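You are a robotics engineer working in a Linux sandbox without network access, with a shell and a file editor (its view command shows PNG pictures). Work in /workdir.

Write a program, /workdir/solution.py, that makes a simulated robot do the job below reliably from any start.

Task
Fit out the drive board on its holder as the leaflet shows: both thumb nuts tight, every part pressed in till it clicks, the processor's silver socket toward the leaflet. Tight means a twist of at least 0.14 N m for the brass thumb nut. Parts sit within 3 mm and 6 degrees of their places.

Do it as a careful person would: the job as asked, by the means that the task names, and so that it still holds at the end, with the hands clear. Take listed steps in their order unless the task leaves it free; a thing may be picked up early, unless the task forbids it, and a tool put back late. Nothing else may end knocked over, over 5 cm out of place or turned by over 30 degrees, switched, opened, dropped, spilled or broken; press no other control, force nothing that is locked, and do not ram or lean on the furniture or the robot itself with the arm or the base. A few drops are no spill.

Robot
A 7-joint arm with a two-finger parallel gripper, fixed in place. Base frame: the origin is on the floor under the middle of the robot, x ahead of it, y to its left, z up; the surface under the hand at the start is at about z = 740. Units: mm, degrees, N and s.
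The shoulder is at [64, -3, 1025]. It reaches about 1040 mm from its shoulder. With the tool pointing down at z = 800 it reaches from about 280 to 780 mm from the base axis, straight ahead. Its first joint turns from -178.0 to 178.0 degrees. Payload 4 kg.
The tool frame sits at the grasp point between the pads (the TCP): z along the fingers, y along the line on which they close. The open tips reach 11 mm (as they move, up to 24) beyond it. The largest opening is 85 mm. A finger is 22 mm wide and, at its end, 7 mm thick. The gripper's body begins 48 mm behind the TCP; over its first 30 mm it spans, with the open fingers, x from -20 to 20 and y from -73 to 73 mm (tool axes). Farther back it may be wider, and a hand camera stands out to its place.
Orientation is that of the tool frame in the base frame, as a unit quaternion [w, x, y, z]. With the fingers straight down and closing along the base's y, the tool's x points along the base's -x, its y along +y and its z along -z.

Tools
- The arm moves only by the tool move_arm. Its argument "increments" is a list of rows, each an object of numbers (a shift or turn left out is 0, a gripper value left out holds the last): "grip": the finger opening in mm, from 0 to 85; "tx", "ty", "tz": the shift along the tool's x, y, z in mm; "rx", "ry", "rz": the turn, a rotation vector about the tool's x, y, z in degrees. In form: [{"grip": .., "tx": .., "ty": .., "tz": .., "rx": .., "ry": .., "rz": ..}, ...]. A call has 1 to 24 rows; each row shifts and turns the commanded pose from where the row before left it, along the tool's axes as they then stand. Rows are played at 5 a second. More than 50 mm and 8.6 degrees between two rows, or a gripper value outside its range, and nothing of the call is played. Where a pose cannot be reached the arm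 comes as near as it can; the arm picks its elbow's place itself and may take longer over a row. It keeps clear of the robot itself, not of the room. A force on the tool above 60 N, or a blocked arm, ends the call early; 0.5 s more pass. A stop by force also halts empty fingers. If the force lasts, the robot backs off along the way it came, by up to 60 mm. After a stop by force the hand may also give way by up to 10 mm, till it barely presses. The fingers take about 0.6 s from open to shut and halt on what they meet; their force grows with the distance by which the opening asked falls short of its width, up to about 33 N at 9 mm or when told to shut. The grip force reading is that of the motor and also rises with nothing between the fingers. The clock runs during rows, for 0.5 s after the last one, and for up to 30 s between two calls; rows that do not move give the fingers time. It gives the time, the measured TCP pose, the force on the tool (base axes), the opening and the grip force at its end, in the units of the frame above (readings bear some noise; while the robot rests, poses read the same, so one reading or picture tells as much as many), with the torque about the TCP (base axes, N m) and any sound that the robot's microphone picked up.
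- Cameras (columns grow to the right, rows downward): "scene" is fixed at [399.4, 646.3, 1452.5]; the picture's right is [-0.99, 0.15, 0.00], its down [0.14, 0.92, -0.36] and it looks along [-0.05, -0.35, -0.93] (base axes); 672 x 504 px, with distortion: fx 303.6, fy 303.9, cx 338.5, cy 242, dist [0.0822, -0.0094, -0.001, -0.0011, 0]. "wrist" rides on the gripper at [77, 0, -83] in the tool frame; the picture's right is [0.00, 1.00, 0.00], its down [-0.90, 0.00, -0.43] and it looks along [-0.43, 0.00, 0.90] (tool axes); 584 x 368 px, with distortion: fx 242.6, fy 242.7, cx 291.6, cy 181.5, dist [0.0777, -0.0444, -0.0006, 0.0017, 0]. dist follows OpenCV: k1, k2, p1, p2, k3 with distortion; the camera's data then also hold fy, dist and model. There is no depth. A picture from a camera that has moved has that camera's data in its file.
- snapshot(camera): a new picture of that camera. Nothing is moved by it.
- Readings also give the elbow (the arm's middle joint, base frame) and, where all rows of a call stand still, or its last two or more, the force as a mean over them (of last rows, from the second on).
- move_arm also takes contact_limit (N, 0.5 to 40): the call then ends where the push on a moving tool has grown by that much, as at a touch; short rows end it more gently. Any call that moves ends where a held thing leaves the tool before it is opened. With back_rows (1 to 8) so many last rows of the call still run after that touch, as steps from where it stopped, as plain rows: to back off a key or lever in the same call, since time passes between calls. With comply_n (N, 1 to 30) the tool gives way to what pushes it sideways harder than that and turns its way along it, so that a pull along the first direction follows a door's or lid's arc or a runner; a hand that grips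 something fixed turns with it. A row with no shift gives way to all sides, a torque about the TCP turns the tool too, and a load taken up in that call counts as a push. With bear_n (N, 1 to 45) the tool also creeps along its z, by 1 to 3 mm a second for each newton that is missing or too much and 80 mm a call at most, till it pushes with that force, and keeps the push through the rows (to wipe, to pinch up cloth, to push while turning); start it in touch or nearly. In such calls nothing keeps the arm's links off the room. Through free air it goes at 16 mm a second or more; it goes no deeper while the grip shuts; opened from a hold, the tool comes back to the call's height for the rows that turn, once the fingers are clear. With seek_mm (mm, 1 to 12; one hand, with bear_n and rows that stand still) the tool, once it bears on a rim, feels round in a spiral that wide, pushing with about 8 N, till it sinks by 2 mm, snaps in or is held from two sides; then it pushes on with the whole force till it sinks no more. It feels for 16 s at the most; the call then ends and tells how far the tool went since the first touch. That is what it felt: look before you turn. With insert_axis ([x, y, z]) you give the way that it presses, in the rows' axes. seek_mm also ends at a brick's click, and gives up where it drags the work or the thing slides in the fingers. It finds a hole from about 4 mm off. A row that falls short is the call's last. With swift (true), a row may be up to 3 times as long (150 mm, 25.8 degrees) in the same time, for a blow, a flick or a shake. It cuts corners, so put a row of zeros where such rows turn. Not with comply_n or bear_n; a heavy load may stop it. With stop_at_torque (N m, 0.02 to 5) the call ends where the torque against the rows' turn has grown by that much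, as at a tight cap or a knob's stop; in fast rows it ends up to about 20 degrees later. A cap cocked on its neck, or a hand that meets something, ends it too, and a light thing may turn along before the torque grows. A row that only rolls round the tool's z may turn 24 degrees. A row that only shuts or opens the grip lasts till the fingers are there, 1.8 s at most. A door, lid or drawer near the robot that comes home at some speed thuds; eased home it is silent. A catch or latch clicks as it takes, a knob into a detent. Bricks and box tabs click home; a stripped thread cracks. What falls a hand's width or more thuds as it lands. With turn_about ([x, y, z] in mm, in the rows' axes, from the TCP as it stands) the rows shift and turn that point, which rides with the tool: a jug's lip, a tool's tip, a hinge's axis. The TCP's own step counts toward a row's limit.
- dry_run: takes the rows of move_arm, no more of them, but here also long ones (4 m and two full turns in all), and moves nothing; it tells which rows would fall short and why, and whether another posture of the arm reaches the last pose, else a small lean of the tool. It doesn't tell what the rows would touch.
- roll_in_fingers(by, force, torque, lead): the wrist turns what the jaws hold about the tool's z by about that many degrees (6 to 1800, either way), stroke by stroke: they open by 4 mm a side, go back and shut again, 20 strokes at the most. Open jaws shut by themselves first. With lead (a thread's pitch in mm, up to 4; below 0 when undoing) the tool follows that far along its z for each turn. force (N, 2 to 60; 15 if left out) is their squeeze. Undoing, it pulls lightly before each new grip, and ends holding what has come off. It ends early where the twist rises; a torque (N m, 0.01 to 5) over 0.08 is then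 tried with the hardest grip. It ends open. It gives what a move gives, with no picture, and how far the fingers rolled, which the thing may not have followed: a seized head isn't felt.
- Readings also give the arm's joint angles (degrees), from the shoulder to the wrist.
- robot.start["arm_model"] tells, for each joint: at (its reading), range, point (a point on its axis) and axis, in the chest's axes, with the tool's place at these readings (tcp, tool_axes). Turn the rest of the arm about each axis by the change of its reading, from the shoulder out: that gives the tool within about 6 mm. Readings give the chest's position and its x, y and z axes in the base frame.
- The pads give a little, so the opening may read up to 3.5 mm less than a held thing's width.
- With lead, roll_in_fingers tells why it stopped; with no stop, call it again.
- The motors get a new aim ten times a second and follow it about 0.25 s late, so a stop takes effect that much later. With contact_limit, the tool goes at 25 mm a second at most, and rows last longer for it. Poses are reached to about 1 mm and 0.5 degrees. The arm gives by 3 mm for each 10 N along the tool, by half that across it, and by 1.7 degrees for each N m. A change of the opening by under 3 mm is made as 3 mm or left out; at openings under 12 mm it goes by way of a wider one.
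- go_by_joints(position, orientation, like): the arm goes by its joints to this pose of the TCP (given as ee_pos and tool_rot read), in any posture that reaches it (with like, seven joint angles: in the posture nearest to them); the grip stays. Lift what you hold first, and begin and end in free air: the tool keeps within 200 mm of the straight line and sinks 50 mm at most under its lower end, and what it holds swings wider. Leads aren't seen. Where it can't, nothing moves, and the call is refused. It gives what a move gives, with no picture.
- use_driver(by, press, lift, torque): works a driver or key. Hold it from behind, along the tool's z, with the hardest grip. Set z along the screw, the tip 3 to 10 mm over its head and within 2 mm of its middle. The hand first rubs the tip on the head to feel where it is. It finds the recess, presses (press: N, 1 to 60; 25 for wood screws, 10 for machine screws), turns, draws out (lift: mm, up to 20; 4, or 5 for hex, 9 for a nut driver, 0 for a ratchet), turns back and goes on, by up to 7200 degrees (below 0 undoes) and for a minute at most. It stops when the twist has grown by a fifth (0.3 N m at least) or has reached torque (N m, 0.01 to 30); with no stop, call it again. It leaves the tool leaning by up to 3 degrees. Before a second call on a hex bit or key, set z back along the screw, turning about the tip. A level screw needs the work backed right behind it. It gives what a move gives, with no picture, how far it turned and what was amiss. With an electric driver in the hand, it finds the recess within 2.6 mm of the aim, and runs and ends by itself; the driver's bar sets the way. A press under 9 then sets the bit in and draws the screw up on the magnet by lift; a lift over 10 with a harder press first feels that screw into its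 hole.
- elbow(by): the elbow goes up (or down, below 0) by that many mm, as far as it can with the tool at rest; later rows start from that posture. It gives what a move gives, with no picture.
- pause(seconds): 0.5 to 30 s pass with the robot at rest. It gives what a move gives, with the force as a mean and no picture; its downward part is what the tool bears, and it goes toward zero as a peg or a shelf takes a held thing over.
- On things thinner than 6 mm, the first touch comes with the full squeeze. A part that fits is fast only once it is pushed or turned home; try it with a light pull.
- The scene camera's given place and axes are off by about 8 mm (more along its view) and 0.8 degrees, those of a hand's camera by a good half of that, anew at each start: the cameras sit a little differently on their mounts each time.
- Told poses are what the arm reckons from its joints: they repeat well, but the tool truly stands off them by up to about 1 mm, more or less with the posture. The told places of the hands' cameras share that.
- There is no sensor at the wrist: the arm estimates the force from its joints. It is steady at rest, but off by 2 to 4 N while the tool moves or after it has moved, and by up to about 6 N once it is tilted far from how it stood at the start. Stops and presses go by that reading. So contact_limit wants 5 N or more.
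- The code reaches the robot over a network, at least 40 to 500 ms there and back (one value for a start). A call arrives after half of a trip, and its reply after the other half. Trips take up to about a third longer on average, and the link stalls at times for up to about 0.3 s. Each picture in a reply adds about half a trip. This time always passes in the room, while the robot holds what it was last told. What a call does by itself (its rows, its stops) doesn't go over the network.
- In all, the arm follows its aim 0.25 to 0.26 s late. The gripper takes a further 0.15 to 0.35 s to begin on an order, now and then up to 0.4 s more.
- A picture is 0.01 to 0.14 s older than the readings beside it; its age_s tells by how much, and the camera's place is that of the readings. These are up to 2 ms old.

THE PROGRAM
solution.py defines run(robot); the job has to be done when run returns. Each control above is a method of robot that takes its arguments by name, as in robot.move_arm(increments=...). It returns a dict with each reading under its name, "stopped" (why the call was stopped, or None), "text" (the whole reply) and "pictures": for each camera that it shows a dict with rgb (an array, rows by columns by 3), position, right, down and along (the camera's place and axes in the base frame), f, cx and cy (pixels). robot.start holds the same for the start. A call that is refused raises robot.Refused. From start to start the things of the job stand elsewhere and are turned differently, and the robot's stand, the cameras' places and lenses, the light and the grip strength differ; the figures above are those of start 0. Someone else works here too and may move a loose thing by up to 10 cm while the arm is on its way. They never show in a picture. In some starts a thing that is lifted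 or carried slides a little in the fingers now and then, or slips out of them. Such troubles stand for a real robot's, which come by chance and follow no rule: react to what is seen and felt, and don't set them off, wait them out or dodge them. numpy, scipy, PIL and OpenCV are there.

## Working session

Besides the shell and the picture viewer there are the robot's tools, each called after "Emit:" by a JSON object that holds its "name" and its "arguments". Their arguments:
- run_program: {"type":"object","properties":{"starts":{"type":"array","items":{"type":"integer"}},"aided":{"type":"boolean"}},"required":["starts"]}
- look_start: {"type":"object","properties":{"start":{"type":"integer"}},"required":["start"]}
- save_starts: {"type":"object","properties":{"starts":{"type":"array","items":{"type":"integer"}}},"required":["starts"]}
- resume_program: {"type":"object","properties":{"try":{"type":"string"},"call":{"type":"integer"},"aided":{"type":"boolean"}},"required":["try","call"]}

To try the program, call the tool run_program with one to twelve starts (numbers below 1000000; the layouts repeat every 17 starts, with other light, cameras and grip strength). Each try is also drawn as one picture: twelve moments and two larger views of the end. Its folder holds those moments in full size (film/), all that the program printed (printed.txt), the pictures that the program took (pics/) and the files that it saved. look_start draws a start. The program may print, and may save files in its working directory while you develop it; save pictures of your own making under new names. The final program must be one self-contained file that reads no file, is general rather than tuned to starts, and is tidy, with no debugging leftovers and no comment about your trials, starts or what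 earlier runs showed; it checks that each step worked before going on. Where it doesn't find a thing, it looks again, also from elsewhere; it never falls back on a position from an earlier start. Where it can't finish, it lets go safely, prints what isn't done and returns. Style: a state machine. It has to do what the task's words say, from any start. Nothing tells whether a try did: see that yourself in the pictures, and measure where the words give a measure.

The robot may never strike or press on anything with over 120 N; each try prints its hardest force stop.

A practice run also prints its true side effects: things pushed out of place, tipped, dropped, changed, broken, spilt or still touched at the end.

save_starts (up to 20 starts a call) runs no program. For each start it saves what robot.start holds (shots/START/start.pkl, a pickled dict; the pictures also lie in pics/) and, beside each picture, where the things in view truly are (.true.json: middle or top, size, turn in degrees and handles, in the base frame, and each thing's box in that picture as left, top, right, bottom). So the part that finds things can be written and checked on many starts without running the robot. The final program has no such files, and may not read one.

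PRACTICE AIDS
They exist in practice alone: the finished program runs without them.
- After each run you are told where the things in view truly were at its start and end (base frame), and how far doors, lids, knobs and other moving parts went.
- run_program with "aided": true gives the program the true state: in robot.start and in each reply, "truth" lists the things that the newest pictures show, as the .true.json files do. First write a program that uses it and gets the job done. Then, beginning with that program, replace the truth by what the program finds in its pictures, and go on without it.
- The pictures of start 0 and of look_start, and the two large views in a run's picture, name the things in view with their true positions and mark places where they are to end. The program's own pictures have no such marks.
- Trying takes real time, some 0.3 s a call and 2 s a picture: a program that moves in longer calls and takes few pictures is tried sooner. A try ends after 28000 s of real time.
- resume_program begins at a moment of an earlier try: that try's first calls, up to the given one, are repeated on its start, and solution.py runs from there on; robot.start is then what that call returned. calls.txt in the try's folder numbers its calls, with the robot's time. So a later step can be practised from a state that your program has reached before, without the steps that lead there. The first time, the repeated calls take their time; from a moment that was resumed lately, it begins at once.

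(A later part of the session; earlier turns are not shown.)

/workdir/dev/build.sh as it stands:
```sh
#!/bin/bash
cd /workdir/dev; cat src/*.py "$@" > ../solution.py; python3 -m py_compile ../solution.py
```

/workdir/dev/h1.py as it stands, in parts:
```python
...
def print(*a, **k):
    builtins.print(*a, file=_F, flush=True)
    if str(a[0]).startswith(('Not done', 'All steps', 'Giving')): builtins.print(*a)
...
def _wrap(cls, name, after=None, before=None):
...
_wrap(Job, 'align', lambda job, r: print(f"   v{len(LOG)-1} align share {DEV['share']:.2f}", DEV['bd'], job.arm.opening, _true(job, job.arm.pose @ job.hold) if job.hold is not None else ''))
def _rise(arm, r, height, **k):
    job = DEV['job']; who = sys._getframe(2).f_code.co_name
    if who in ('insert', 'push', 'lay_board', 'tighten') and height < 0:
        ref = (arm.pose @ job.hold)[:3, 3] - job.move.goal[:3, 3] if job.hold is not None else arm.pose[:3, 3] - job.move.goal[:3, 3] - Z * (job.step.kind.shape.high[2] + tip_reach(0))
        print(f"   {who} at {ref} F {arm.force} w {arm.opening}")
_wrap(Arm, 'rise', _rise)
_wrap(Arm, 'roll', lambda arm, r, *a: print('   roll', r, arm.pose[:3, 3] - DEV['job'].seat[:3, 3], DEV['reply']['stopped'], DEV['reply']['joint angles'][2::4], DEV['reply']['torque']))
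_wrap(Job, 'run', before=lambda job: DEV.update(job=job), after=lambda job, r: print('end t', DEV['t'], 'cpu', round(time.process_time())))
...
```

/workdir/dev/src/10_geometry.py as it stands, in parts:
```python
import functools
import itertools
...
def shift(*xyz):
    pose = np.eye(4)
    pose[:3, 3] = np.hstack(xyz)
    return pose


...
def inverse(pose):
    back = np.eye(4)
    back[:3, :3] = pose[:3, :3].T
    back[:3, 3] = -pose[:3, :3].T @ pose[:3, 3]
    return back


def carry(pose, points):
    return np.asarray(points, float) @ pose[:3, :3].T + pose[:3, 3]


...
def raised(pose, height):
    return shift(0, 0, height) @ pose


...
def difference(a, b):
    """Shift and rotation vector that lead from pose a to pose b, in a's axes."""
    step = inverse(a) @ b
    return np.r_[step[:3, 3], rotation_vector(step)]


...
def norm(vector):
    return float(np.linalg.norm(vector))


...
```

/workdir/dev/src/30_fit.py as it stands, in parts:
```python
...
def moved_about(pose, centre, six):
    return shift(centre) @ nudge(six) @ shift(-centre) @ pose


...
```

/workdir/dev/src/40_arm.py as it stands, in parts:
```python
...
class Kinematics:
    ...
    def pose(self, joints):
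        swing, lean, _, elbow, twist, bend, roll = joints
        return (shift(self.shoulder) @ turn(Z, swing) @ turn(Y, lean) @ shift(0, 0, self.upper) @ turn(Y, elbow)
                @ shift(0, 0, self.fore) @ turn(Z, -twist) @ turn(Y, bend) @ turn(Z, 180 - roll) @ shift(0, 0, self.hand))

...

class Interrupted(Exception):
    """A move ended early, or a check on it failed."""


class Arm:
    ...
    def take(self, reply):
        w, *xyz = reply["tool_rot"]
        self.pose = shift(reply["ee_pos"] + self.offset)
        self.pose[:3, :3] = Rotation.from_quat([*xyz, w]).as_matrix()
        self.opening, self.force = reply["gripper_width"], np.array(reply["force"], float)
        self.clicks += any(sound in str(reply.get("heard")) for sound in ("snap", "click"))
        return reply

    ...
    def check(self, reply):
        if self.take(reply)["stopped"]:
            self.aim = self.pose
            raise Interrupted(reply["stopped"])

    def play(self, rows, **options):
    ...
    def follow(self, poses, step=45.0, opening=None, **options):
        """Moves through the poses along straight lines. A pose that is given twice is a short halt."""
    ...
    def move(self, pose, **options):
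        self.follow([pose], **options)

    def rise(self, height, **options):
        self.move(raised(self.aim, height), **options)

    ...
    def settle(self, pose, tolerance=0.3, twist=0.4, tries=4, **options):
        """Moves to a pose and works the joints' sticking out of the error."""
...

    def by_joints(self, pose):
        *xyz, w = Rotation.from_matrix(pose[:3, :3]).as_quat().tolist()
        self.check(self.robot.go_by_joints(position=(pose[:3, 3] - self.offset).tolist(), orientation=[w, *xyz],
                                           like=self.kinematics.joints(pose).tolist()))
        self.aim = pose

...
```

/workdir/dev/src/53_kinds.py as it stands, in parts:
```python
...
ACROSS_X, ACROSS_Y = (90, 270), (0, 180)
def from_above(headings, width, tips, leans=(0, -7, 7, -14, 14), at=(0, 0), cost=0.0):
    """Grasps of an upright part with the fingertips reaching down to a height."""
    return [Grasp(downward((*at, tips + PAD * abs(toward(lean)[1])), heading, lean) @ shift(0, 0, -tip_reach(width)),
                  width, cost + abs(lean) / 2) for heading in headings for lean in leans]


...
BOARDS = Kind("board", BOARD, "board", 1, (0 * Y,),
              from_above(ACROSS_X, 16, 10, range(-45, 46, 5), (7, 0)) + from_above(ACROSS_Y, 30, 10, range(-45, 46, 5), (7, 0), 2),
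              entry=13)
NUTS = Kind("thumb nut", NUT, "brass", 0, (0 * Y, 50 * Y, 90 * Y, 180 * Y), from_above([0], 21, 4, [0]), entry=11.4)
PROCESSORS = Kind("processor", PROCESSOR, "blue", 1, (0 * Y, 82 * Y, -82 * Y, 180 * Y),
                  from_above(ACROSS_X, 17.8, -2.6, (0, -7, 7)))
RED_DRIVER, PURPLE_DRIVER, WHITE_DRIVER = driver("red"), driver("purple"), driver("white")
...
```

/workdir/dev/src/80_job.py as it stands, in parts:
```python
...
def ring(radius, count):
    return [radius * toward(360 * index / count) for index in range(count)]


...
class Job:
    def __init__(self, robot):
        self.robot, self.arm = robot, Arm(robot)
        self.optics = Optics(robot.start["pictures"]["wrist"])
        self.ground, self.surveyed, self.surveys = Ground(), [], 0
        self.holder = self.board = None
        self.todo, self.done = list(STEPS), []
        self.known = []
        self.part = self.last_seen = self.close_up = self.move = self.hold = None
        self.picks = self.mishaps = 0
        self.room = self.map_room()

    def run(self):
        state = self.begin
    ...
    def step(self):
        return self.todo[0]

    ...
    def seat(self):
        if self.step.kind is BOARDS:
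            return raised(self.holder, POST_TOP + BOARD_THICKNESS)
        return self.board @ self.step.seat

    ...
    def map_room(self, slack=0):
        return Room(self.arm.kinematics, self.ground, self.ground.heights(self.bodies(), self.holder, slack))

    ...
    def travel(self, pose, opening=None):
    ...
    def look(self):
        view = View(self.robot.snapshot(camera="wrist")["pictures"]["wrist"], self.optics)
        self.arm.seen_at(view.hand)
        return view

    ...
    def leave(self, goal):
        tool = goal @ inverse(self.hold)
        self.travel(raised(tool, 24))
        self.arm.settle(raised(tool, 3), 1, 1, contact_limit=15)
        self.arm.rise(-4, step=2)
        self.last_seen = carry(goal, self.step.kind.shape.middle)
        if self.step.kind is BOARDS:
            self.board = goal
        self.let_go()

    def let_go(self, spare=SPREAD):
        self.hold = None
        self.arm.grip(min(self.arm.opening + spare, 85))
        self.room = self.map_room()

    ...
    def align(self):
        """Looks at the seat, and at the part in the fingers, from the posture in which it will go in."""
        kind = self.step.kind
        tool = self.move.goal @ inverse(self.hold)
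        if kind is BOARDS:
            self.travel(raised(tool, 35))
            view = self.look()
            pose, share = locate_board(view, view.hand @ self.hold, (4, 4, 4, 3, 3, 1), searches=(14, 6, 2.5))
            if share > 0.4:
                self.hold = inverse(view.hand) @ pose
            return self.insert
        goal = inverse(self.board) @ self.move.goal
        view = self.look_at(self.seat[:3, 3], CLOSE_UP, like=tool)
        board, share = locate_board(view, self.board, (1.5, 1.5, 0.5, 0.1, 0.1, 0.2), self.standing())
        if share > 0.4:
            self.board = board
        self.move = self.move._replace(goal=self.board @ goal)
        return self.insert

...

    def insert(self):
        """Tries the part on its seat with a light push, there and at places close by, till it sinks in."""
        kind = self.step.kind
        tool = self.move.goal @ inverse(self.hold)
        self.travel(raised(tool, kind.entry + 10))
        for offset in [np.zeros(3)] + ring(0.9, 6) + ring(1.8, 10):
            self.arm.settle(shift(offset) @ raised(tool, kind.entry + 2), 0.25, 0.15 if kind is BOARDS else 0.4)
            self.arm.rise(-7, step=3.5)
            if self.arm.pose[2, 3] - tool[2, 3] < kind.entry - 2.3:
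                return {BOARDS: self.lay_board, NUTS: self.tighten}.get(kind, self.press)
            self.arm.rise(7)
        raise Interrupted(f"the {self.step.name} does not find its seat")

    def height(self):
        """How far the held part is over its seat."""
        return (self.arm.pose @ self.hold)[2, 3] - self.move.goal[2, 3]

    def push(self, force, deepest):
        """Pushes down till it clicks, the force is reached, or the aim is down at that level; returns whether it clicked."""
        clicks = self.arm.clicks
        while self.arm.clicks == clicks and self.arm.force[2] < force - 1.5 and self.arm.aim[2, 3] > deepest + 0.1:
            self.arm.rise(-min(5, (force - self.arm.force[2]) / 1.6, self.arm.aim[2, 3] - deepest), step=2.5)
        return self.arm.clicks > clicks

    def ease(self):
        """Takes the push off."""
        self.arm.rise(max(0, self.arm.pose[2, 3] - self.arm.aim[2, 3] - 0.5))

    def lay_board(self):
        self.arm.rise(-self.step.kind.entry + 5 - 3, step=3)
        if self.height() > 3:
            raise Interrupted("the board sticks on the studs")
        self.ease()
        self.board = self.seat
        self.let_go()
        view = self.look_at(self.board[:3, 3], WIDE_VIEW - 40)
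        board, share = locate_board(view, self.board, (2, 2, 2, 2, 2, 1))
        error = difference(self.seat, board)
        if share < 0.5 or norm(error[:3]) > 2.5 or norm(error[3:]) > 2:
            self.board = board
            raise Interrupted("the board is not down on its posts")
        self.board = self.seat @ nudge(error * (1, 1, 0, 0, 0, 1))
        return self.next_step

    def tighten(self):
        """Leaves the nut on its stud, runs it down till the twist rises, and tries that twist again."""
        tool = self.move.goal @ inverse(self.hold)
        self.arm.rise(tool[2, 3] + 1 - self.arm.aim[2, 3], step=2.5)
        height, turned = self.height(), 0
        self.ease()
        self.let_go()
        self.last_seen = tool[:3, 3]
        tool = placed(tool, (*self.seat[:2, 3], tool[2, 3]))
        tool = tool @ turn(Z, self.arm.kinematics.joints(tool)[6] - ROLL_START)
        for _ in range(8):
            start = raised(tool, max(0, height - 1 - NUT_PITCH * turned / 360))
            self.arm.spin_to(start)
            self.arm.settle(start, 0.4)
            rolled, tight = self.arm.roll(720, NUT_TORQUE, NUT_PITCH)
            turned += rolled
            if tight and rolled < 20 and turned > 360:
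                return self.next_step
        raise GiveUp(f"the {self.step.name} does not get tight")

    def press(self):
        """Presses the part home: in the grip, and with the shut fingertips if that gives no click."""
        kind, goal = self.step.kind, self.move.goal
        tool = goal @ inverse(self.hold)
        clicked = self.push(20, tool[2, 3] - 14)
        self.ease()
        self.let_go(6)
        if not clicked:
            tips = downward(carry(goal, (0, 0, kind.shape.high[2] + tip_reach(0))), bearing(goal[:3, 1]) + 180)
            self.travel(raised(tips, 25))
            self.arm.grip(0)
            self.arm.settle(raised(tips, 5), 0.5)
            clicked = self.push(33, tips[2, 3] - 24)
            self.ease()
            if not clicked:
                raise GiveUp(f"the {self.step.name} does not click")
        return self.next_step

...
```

Emit:
{"name": "resume_program", "arguments": {"try": "runs/031_start4", "call": 60}}

```text
start 4: the program ran to its end; ended at 142 s after 4 calls; force stops 0; side effects: arm post tipped; arm gripper tipped; arm gripper was pushed out of place; arm post was pushed out of place; db board is still touched; picture: runs/036_start4/film.png
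truly, at the start (base frame, mm): green drive board middle [702.0, 347.0, 754.0], turned 19.0 degrees; brass thumb nut middle [598.0, 137.0, 747.0], turned 127.0 degrees; blue processor module middle [754.0, -35.0, 747.0], turned 161.0 degrees; red motor driver middle [550.0, 15.0, 747.0], turned 73.0 degrees; purple motor driver middle [573.0, 73.0, 747.0], turned -79.0 degrees; white motor driver middle [632.0, -25.0, 747.0], turned 137.0 degrees; orange relay middle [625.0, -110.0, 748.0], turned 4.0 degrees; round buzzer middle [659.0, 36.0, 749.0], turned -56.0 degrees; yellow fuse middle [707.0, -122.0, 742.0], turned 21.0 degrees; green terminal block middle [837.0, -25.0, 746.0], turned 45.0 degrees; green terminal block middle [868.0, 125.0, 746.0], turned -149.0 degrees; grey speed knob middle [686.0, -45.0, 748.0], turned -124.0 degrees; small gripper middle [665.0, -205.0, 801.0], turned -90.0 degrees; wooden gripper stand middle [665.0, -205.0, 786.0], turned -90.0 degrees; grey fuse stand middle [840.0, 70.0, 744.0], turned -90.0 degrees
truly, at the end (base frame, mm): green drive board middle [696.0, 118.0, 802.0], turned -90.0 degrees; brass thumb nut middle [598.0, 137.0, 747.0], turned 127.0 degrees; brass thumb nut middle [836.0, 317.0, 747.0], turned 91.0 degrees; blue processor module middle [754.0, -35.0, 747.0], turned 161.0 degrees; red motor driver middle [550.0, 15.0, 747.0], turned 73.0 degrees; purple motor driver middle [573.0, 73.0, 747.0], turned -79.0 degrees; white motor driver middle [632.0, -25.0, 747.0], turned 137.0 degrees; orange relay middle [625.0, -110.0, 748.0], turned 4.0 degrees; round buzzer middle [659.0, 36.0, 749.0], turned -56.0 degrees; yellow fuse middle [707.0, -122.0, 742.0], turned 21.0 degrees; green terminal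 block middle [837.0, -25.0, 746.0], turned 45.0 degrees; green terminal block middle [868.0, 125.0, 746.0], turned -149.0 degrees; grey speed knob middle [686.0, -45.0, 748.0], turned -124.0 degrees; grey fuse stand middle [840.0, 70.0, 744.0], turned -90.0 degrees; board leaflet middle [1027.0, 90.0, 873.0], turned -90.0 degrees; servo controller middle [755.0, -205.0, 751.0], turned -90.0 degrees
truly, parts that move: flat brown box lid flap turns from 90 (shut) to 0 (open) degrees: 0 at the start, 0 to 0 on the way, 0 at the end
t: 132.5
ee_pos: [702.7, 134.1, 811.9]
tool_rot: [0.123, 0.703, -0.7, -0.03]
force: [1.3, -0.1, -1.2]
torque: [0.06, 0.23, -0.03]
gripper_width: 30.0
grip_force: 33.1
joint angles: [15.4, 81.7, 60.8, 3.1, -55.5, 110.5, -101.2]
elbow: [464.2, 103.0, 1079.9]
out of reach, approached as far as the arm can: row 7 (row 7: joint 4 at its end (1 is at the shoulder); short by 32.0 mm and 0.0 degrees)
joints allow a turn about the tool's z of: [70.0, -270.0]
chest position: [0.0, -0.0, 1024.7]
chest axes: [[1.0, 0.0, 0.0], [0.0, 1.0, 0.0], [0.0, 0.0, 1.0]]
t: 133.6
ee_pos: [703.0, 134.9, 821.8]
tool_rot: [0.121, 0.703, -0.7, -0.028]
force: [0.9, -0.9, -2.5]
torque: [-0.02, 0.21, -0.05]
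gripper_width: 30.0
grip_force: 33.0
joint angles: [15.0, 81.2, 60.6, 1.8, -55.5, 111.4, -101.8]
elbow: [464.9, 100.0, 1083.9]
joints allow a turn about the tool's z of: [0.0, 0.0]
chest position: [0.0, -0.0, 1024.7]
chest axes: [[1.0, 0.0, 0.0], [0.0, 1.0, 0.0], [0.0, 0.0, 1.0]]
t: 137.3
ee_pos: [707.9, -161.8, 859.8]
tool_rot: [0.124, 0.704, -0.699, -0.027]
force: [0.8, 0.3, -1.8]
torque: [-0.06, 0.23, 0.12]
gripper_width: 30.0
grip_force: 32.9
joint angles: [-8.0, 78.2, 71.0, 2.3, -59.9, 111.5, -76.5]
elbow: [467.9, -67.0, 1104.9]
out of reach, approached as far as the arm can: row 8 (row 8: joint 4 at its end (1 is at the shoulder); short by 20.0 mm and 0.0 degrees)
joints allow a turn about the tool's z of: [100.0, -250.0]
chest position: [0.0, -0.0, 1024.7]
chest axes: [[1.0, 0.0, 0.0], [0.0, 1.0, 0.0], [0.0, 0.0, 1.0]]
t: 141.1
ee_pos: [699.3, 155.1, 818.4]
tool_rot: [0.12, 0.704, -0.7, -0.025]
force: [0.2, -1.3, -1.3]
torque: [0.32, -0.07, -0.21]
gripper_width: 30.0
grip_force: 33.1
joint angles: [16.8, 81.4, 65.7, 1.8, -60.8, 111.2, -103.7]
elbow: [462.0, 112.2, 1081.8]
out of reach, approached as far as the arm can: row 9 (row 9: joint 4 at its end (1 is at the shoulder); short by 41.0 mm and 0.0 degrees)
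joints allow a turn about the tool's z of: [70.0, -270.0]
chest position: [0.0, -0.0, 1024.7]
chest axes: [[1.0, 0.0, 0.0], [0.0, 1.0, 0.0], [0.0, 0.0, 1.0]]
t: 142.2
ee_pos: [700.0, 115.4, 822.9]
tool_rot: [0.12, 0.704, -0.7, -0.026]
force: [0.6, 0.6, -1.4]
```

```bash
cd /workdir/dev; python3 - <<'E'
import re
def sub(f,a,b):
    s=open(f).read(); assert s.count(a)==1,(f,a,s.count(a)); open(f,'w').write(s.replace(a,b))
A='src/40_arm.py'; J='src/80_job.py'
sub(A,'''        self.opening, self.force = reply["gripper_width"], np.array(reply["force"], float)
''','''        self.opening, self.force, self.elbow = reply["gripper_width"], np.array(reply["force"]), np.array(reply["elbow"])
''')
sub(A,'''        if self.take(reply)["stopped"]:
            self.aim = self.pose
            raise Interrupted(reply["stopped"])
''','''        if self.take(reply)["stopped"] or "out of reach" in reply.get("text", ""):
            self.aim = self.pose
            raise Interrupted(reply["stopped"] or "a pose is out of reach")
''')
sub(A,'''    def by_joints(self, pose):''','''    def lower(self, pose, force):
        """Moves to a pose, or as far as the first touch of that force."""
        with contextlib.suppress(Interrupted):
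            self.move(pose, contact_limit=force)

    def bear(self, pose, force, wiggle=0.0, pivot=None):
        """Pushes straight down with about that force on what holds the tool in this pose, with a wiggle about a pivot.

        The shoulder and the elbow give upward and outward under the push, so the aim lies downward and inward."""
        levers = [pose[:3, 3] - joint for joint in (self.kinematics.shoulder, self.elbow)]
        give = sum(np.r_[-lever[2] * lever[:2], lever[:2] @ lever[:2]] for lever in levers) / JOINT_STIFFNESS
        aim = shift(-force * give) @ pose
        self.follow([aim] + [moved_about(aim, pivot, wiggle * sway) for sway in SWAYS if wiggle] + [aim], step=3.5)

    def by_joints(self, pose):''')
sub(A,'''class Interrupted(Exception):''','''JOINT_STIFFNESS = 750e3
# A level wiggle of unit size, as shifts and turns.
SWAYS = [np.sin(2 * np.pi * row / np.array([9, 6.5, 1, 1, 1, 4.6])) * (1, 0.8, 0, 0, 0, 0.5) for row in range(1, 19)]


class Interrupted(Exception):''')
sub('src/10_geometry.py','import functools','import contextlib\nimport functools')
s=open(J).read()
a=s.index('    def insert(self):'); b=s.index('    def lay_board(self):')
s=s[:a]+'''    def insert(self):
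        """Sets the part on its seat and wiggles it under a light push, there and at places close by, till it sinks in."""
        kind = self.step.kind
        tool = self.move.goal @ inverse(self.hold)
        self.travel(raised(tool, kind.entry + 10))
        self.clicks = self.arm.clicks
        for offset in [np.zeros(3)] + ring(1.7, 4):
            self.arm.settle(shift(offset) @ raised(tool, kind.entry + 2), 0.35, 0.2 if kind is BOARDS else 0.5, 3)
            for force, wiggle in ((5, 0), (5, 0), (5, 2), (7, 2.5), (9, 3.5), (10, 3.5)):
                self.bear(shift(offset) @ tool, min(self.height(), kind.entry), force, wiggle)
                if self.height() < kind.entry - 3.2:
                    break
            if self.height() < kind.entry - 2.2 or self.clicked:
                return {BOARDS: self.lay_board, NUTS: self.tighten}.get(kind, self.press)
            self.arm.follow([self.arm.pose, raised(self.arm.pose, 5)])
        raise Interrupted(f"the {self.step.name} does not find its seat")

    @property
    def clicked(self):
        return self.arm.clicks > self.clicks

    def height(self):
        """How far the held part is over its seat."""
        return (self.arm.pose @ self.hold)[2, 3] - self.move.goal[2, 3]

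    def bear(self, tool, height, force, wiggle=0):
        self.arm.bear(raised(tool, height), force, wiggle, self.seat[:3, 3] + height * Z)

    def push(self, tool, forces, wiggle):
        """Pushes down harder and harder till it clicks, sees the part home, and takes the push off."""
        for force in forces:
            home = self.clicked
            self.bear(tool, self.arm.pose[2, 3] - tool[2, 3], force, 0 if home or force == forces[0] else wiggle)
            if home:
                break
        self.arm.move(self.arm.pose)

'''+s[b:]
a=s.index('    def lay_board(self):'); b=s.index('        self.board = self.seat\n')
s=s[:a]+'''    def lay_board(self):
        tool = self.move.goal @ inverse(self.hold)
        for wiggle in (0, 1.5, 2.5):
            self.bear(tool, max(0, self.height() - 8), 6, wiggle)
            if self.height() < 1.5:
                break
        if self.height() > 3:
            raise Interrupted("the board sticks on the studs")
        self.arm.move(self.arm.pose)
'''+s[b:]
open(J,'w').write(s)
sub(J,'''        self.arm.rise(tool[2, 3] + 1 - self.arm.aim[2, 3], step=2.5)
        height, turned = self.height(), 0
        self.ease()
''','''        self.bear(tool, 5, 6)
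        height, turned = self.height(), 0
        self.arm.move(self.arm.pose)
''')
sub(J,'''        clicked = self.push(20, tool[2, 3] - 14)
        self.ease()
        self.let_go(6)
        if not clicked:''','''        self.push(tool, (12, 15, 18, 20), 1.5)
        self.let_go(6)
        if not self.clicked:''')
sub(J,'''            self.arm.settle(raised(tips, 5), 0.5)
            clicked = self.push(33, tips[2, 3] - 24)
            self.ease()
            if not clicked:''','''            self.arm.settle(raised(tips, 5), 0.5)
            self.push(tips, (12, 18, 25, 32, 36), 1)
            if not self.clicked:''')
sub(J,'''        tool = goal @ inverse(self.hold)
        self.travel(raised(tool, 24))
        self.arm.settle(raised(tool, 3), 1, 1, contact_limit=15)
        self.arm.rise(-4, step=2)
''','''        tool = goal @ self.move.grasp.tool
        self.travel(raised(tool, 24))
        self.arm.lower(raised(tool, -1), 12)
''')
sub(J,'''            if share > 0.4:
                self.hold = inverse(view.hand) @ pose
            return self.insert''','''            if share < 0.4 or norm(difference(view.hand @ self.hold, pose)[3:]) > 4:
                raise Interrupted("the board has slid in the fingers")
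            self.hold = inverse(view.hand) @ pose
            return self.insert''')
sub(J,"self.picks = self.mishaps = 0\n        self.room = self.map_room()\n\n    def run","self.picks = self.mishaps = self.clicks = 0\n        self.room = self.map_room()\n\n    def run")
sub('src/53_kinds.py','from_above(ACROSS_X, 17.8, -2.6, (0, -7, 7))','from_above(ACROSS_X, 17.8, 0.7, (0, -7, 7))')
H='h1.py'
s=open(H).read()
a=s.index('def _rise('); b=s.index("_wrap(Arm, 'roll'")
s=s[:a]+'''def _bear(job, r, tool, height, force, wiggle=0):
    arm = job.arm; p = job.seat[:3, 3] + height * Z
    ref = carry(arm.pose @ inverse(tool), job.seat[:3, 3]) - job.seat[:3, 3]
    print(f"   {sys._getframe(2).f_code.co_name} {force} {wiggle} at {ref.round(1)} F {arm.force} w {arm.opening}")
_wrap(Job, 'bear', _bear)
def _grasped(job, r):
    if job.hold is not None and r.__name__ in ('align', 'set_down'): grasped(job)
def grasped(job): job.look()
_wrap(Job, 'pick', _grasped)
'''+s[b:]
open(H,'w').write(s)
E
cat > o_goon.py <<'E'

def _run_on(self):
    DEV['job'] = self
    state = self.begin
    while state:
        try:
            state = state()
        except (Interrupted, self.robot.Refused) as trouble:
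            print(f"Interrupted: {trouble}")
            self.mishaps += 1
            state = self.recover if self.mishaps < 4 else self.next_step
            if state == self.next_step and self.hold is not None: self.let_go()
        except GiveUp as reason:
            print(f"Giving up: {reason}")
            state = self.next_step if self.holder is not None else self.finish
    print('end t', DEV['t'], 'cpu', round(time.process_time()))
Job.run = _run_on
E
./build.sh h1.py o_goon.py
```

```text
(no output)
```

Emit:
{"name": "run_program", "arguments": {"starts": [2,4,7], "aided": true}}

```text
start 2: the program ran to its end; ended at 2414 s after 1000 calls; force stops 0; side effects: none; picture: runs/037_start2/film.png
truly, at the start (base frame, mm): green drive board middle [533.0, 477.0, 754.0], turned 106.0 degrees; brass thumb nut middle [504.0, 206.0, 747.0], turned -150.0 degrees; brass thumb nut middle [647.0, 382.0, 747.0], turned -108.0 degrees; blue processor module middle [542.0, 44.0, 747.0], turned 89.0 degrees; red motor driver middle [715.0, 171.0, 747.0], turned 86.0 degrees; purple motor driver middle [749.0, 12.0, 747.0], turned -121.0 degrees; white motor driver middle [506.0, 282.0, 747.0], turned -129.0 degrees; orange relay middle [418.0, 16.0, 748.0], turned -49.0 degrees; round buzzer middle [390.0, 207.0, 749.0], turned -133.0 degrees; yellow fuse middle [607.0, -90.0, 742.0], turned 59.0 degrees; green terminal block middle [589.0, -35.0, 746.0], turned 101.0 degrees; green terminal block middle [762.0, 206.0, 746.0], turned 147.0 degrees; grey speed knob middle [796.0, 354.0, 748.0], turned -119.0 degrees; small gripper middle [565.0, -155.0, 801.0], turned -90.0 degrees; wooden gripper stand middle [565.0, -155.0, 786.0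], turned -90.0 degrees; grey fuse stand middle [740.0, 120.0, 744.0], turned -90.0 degrees
truly, at the end (base frame, mm): green drive board middle [619.0, 195.0, 772.0], turned -90.0 degrees; brass thumb nut middle [671.0, 119.0, 767.0], turned -74.0 degrees; brass thumb nut middle [569.0, 271.0, 767.0], turned 167.0 degrees; blue processor module middle [622.0, 261.0, 769.0], turned -90.0 degrees; red motor driver middle [657.0, 239.0, 773.0], turned 90.0 degrees; purple motor driver middle [657.0, 199.0, 773.0], turned 91.0 degrees; white motor driver middle [540.0, 341.0, 751.0], turned 131.0 degrees; orange relay middle [418.0, 16.0, 748.0], turned -49.0 degrees; round buzzer middle [390.0, 221.0, 749.0], turned -136.0 degrees; yellow fuse middle [618.0, 123.0, 772.0], turned -91.0 degrees; green terminal block middle [589.0, -35.0, 746.0], turned 101.0 degrees; green terminal block middle [575.0, 227.0, 773.0], turned 90.0 degrees; grey speed knob middle [577.0, 153.0, 775.0], turned -110.0 degrees
truly, parts that move: flat brown box lid flap turns from 90 (shut) to 0 (open) degrees: 0 at the start, 0 to 0 on the way, 0 at the end
Giving up: the white driver is not to be seen
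All steps are done.

start 4: the program ran to its end; ended at 286 s after 156 calls; force stops 0; side effects: none; picture: runs/037_start4/film.png
truly, at the start (base frame, mm): green drive board middle [702.0, 347.0, 754.0], turned 19.0 degrees; brass thumb nut middle [598.0, 137.0, 747.0], turned 127.0 degrees; blue processor module middle [754.0, -35.0, 747.0], turned 161.0 degrees; red motor driver middle [550.0, 15.0, 747.0], turned 73.0 degrees; purple motor driver middle [573.0, 73.0, 747.0], turned -79.0 degrees; white motor driver middle [632.0, -25.0, 747.0], turned 137.0 degrees; orange relay middle [625.0, -110.0, 748.0], turned 4.0 degrees; round buzzer middle [659.0, 36.0, 749.0], turned -56.0 degrees; yellow fuse middle [707.0, -122.0, 742.0], turned 21.0 degrees; green terminal block middle [837.0, -25.0, 746.0], turned 45.0 degrees; green terminal block middle [868.0, 125.0, 746.0], turned -149.0 degrees; grey speed knob middle [686.0, -45.0, 748.0], turned -124.0 degrees; small gripper middle [665.0, -205.0, 801.0], turned -90.0 degrees; wooden gripper stand middle [665.0, -205.0, 786.0], turned -90.0 degrees; grey fuse stand middle [840.0, 70.0, 744.0], turned -90.0 degrees
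truly, at the end (base frame, mm): green drive board middle [720.0, 131.0, 775.0], turned 90.0 degrees; brass thumb nut middle [598.0, 137.0, 747.0], turned 127.0 degrees; blue processor module middle [754.0, -35.0, 747.0], turned 161.0 degrees; red motor driver middle [550.0, 15.0, 747.0], turned 73.0 degrees; purple motor driver middle [573.0, 73.0, 747.0], turned -79.0 degrees; white motor driver middle [632.0, -25.0, 747.0], turned 137.0 degrees; orange relay middle [625.0, -110.0, 748.0], turned 4.0 degrees; round buzzer middle [659.0, 36.0, 749.0], turned -56.0 degrees; yellow fuse middle [707.0, -122.0, 742.0], turned 21.0 degrees; green terminal block middle [837.0, -25.0, 746.0], turned 45.0 degrees; green terminal block middle [868.0, 125.0, 746.0], turned -149.0 degrees; grey speed knob middle [686.0, -45.0, 748.0], turned -124.0 degrees; grey fuse stand middle [840.0, 70.0, 744.0], turned -90.0 degrees; small gripper middle [665.0, -205.0, 801.0], turned -90.0 degrees; wooden gripper stand middle [665.0, -205.0, 786.0], turned -90.0 degrees; servo controller middle [755.0, -205.0, 751.0], turned -90.0 degrees
truly, parts that move: flat brown box lid flap turns from 90 (shut) to 0 (open) degrees: 0 at the start, 0 to 0 on the way, 0 at the end
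CRASH

start 7: the program ran to its end; ended at 2169 s after 909 calls; force stops 0; side effects: arm gripper tipped; arm gripper was pushed out of place; picture: runs/037_start7/film.png
truly, at the start (base frame, mm): green drive board middle [530.0, 345.0, 754.0], turned -40.0 degrees; brass thumb nut middle [672.0, 322.0, 747.0], turned -98.0 degrees; brass thumb nut middle [648.0, -93.0, 747.0], turned -34.0 degrees; blue processor module middle [476.0, -54.0, 747.0], turned -1.0 degrees; red motor driver middle [526.0, -50.0, 747.0], turned -11.0 degrees; purple motor driver middle [409.0, 90.0, 747.0], turned 67.0 degrees; white motor driver middle [359.0, -96.0, 747.0], turned -120.0 degrees; orange relay middle [677.0, 82.0, 748.0], turned -124.0 degrees; round buzzer middle [562.0, -190.0, 749.0], turned -167.0 degrees; yellow fuse middle [603.0, -173.0, 742.0], turned -145.0 degrees; green terminal block middle [741.0, -88.0, 746.0], turned 56.0 degrees; green terminal block middle [367.0, -26.0, 746.0], turned 51.0 degrees; grey speed knob middle [418.0, 142.0, 748.0], turned 65.0 degrees; small gripper middle [515.0, -255.0, 801.0], turned -90.0 degrees; wrist servo middle [504.0, -345.0, 772.0], turned -90.0 degrees; wooden gripper stand middle [515.0, -255.0, 786.0], turned -90.0 degrees
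truly, at the end (base frame, mm): green drive board middle [569.0, 95.0, 772.0], turned -90.0 degrees; brass thumb nut middle [621.0, 19.0, 767.0], turned -5.0 degrees; brass thumb nut middle [519.0, 171.0, 767.0], turned -132.0 degrees; blue processor module middle [572.0, 161.0, 769.0], turned -90.0 degrees; red motor driver middle [607.0, 139.0, 773.0], turned 90.0 degrees; purple motor driver middle [607.0, 99.0, 773.0], turned -90.0 degrees; white motor driver middle [607.0, 59.0, 773.0], turned 91.0 degrees; orange relay middle [568.0, 53.0, 773.0], turned -91.0 degrees; round buzzer middle [575.0, -219.0, 748.0], turned -15.0 degrees; yellow fuse middle [568.0, 23.0, 771.0], turned -89.0 degrees; green terminal block middle [525.0, 127.0, 773.0], turned 89.0 degrees; green terminal block middle [525.0, 91.0, 773.0], turned 89.0 degrees; grey speed knob middle [527.0, 53.0, 775.0], turned 109.0 degrees
truly, parts that move: flat brown box lid flap turns from 90 (shut) to 0 (open) degrees: 0 at the start, 0 to 0 on the way, 0 at the end; flat brown box right lid wing turns from 90 (shut) to 0 (open) degrees: 0 at the start, 0 to 0 on the way, 0 at the end; flat brown box lid turns from 90 (shut) to 0 (open) degrees: 0 at the start, 0 to 0 on the way, 0 at the end
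All steps are done.
```

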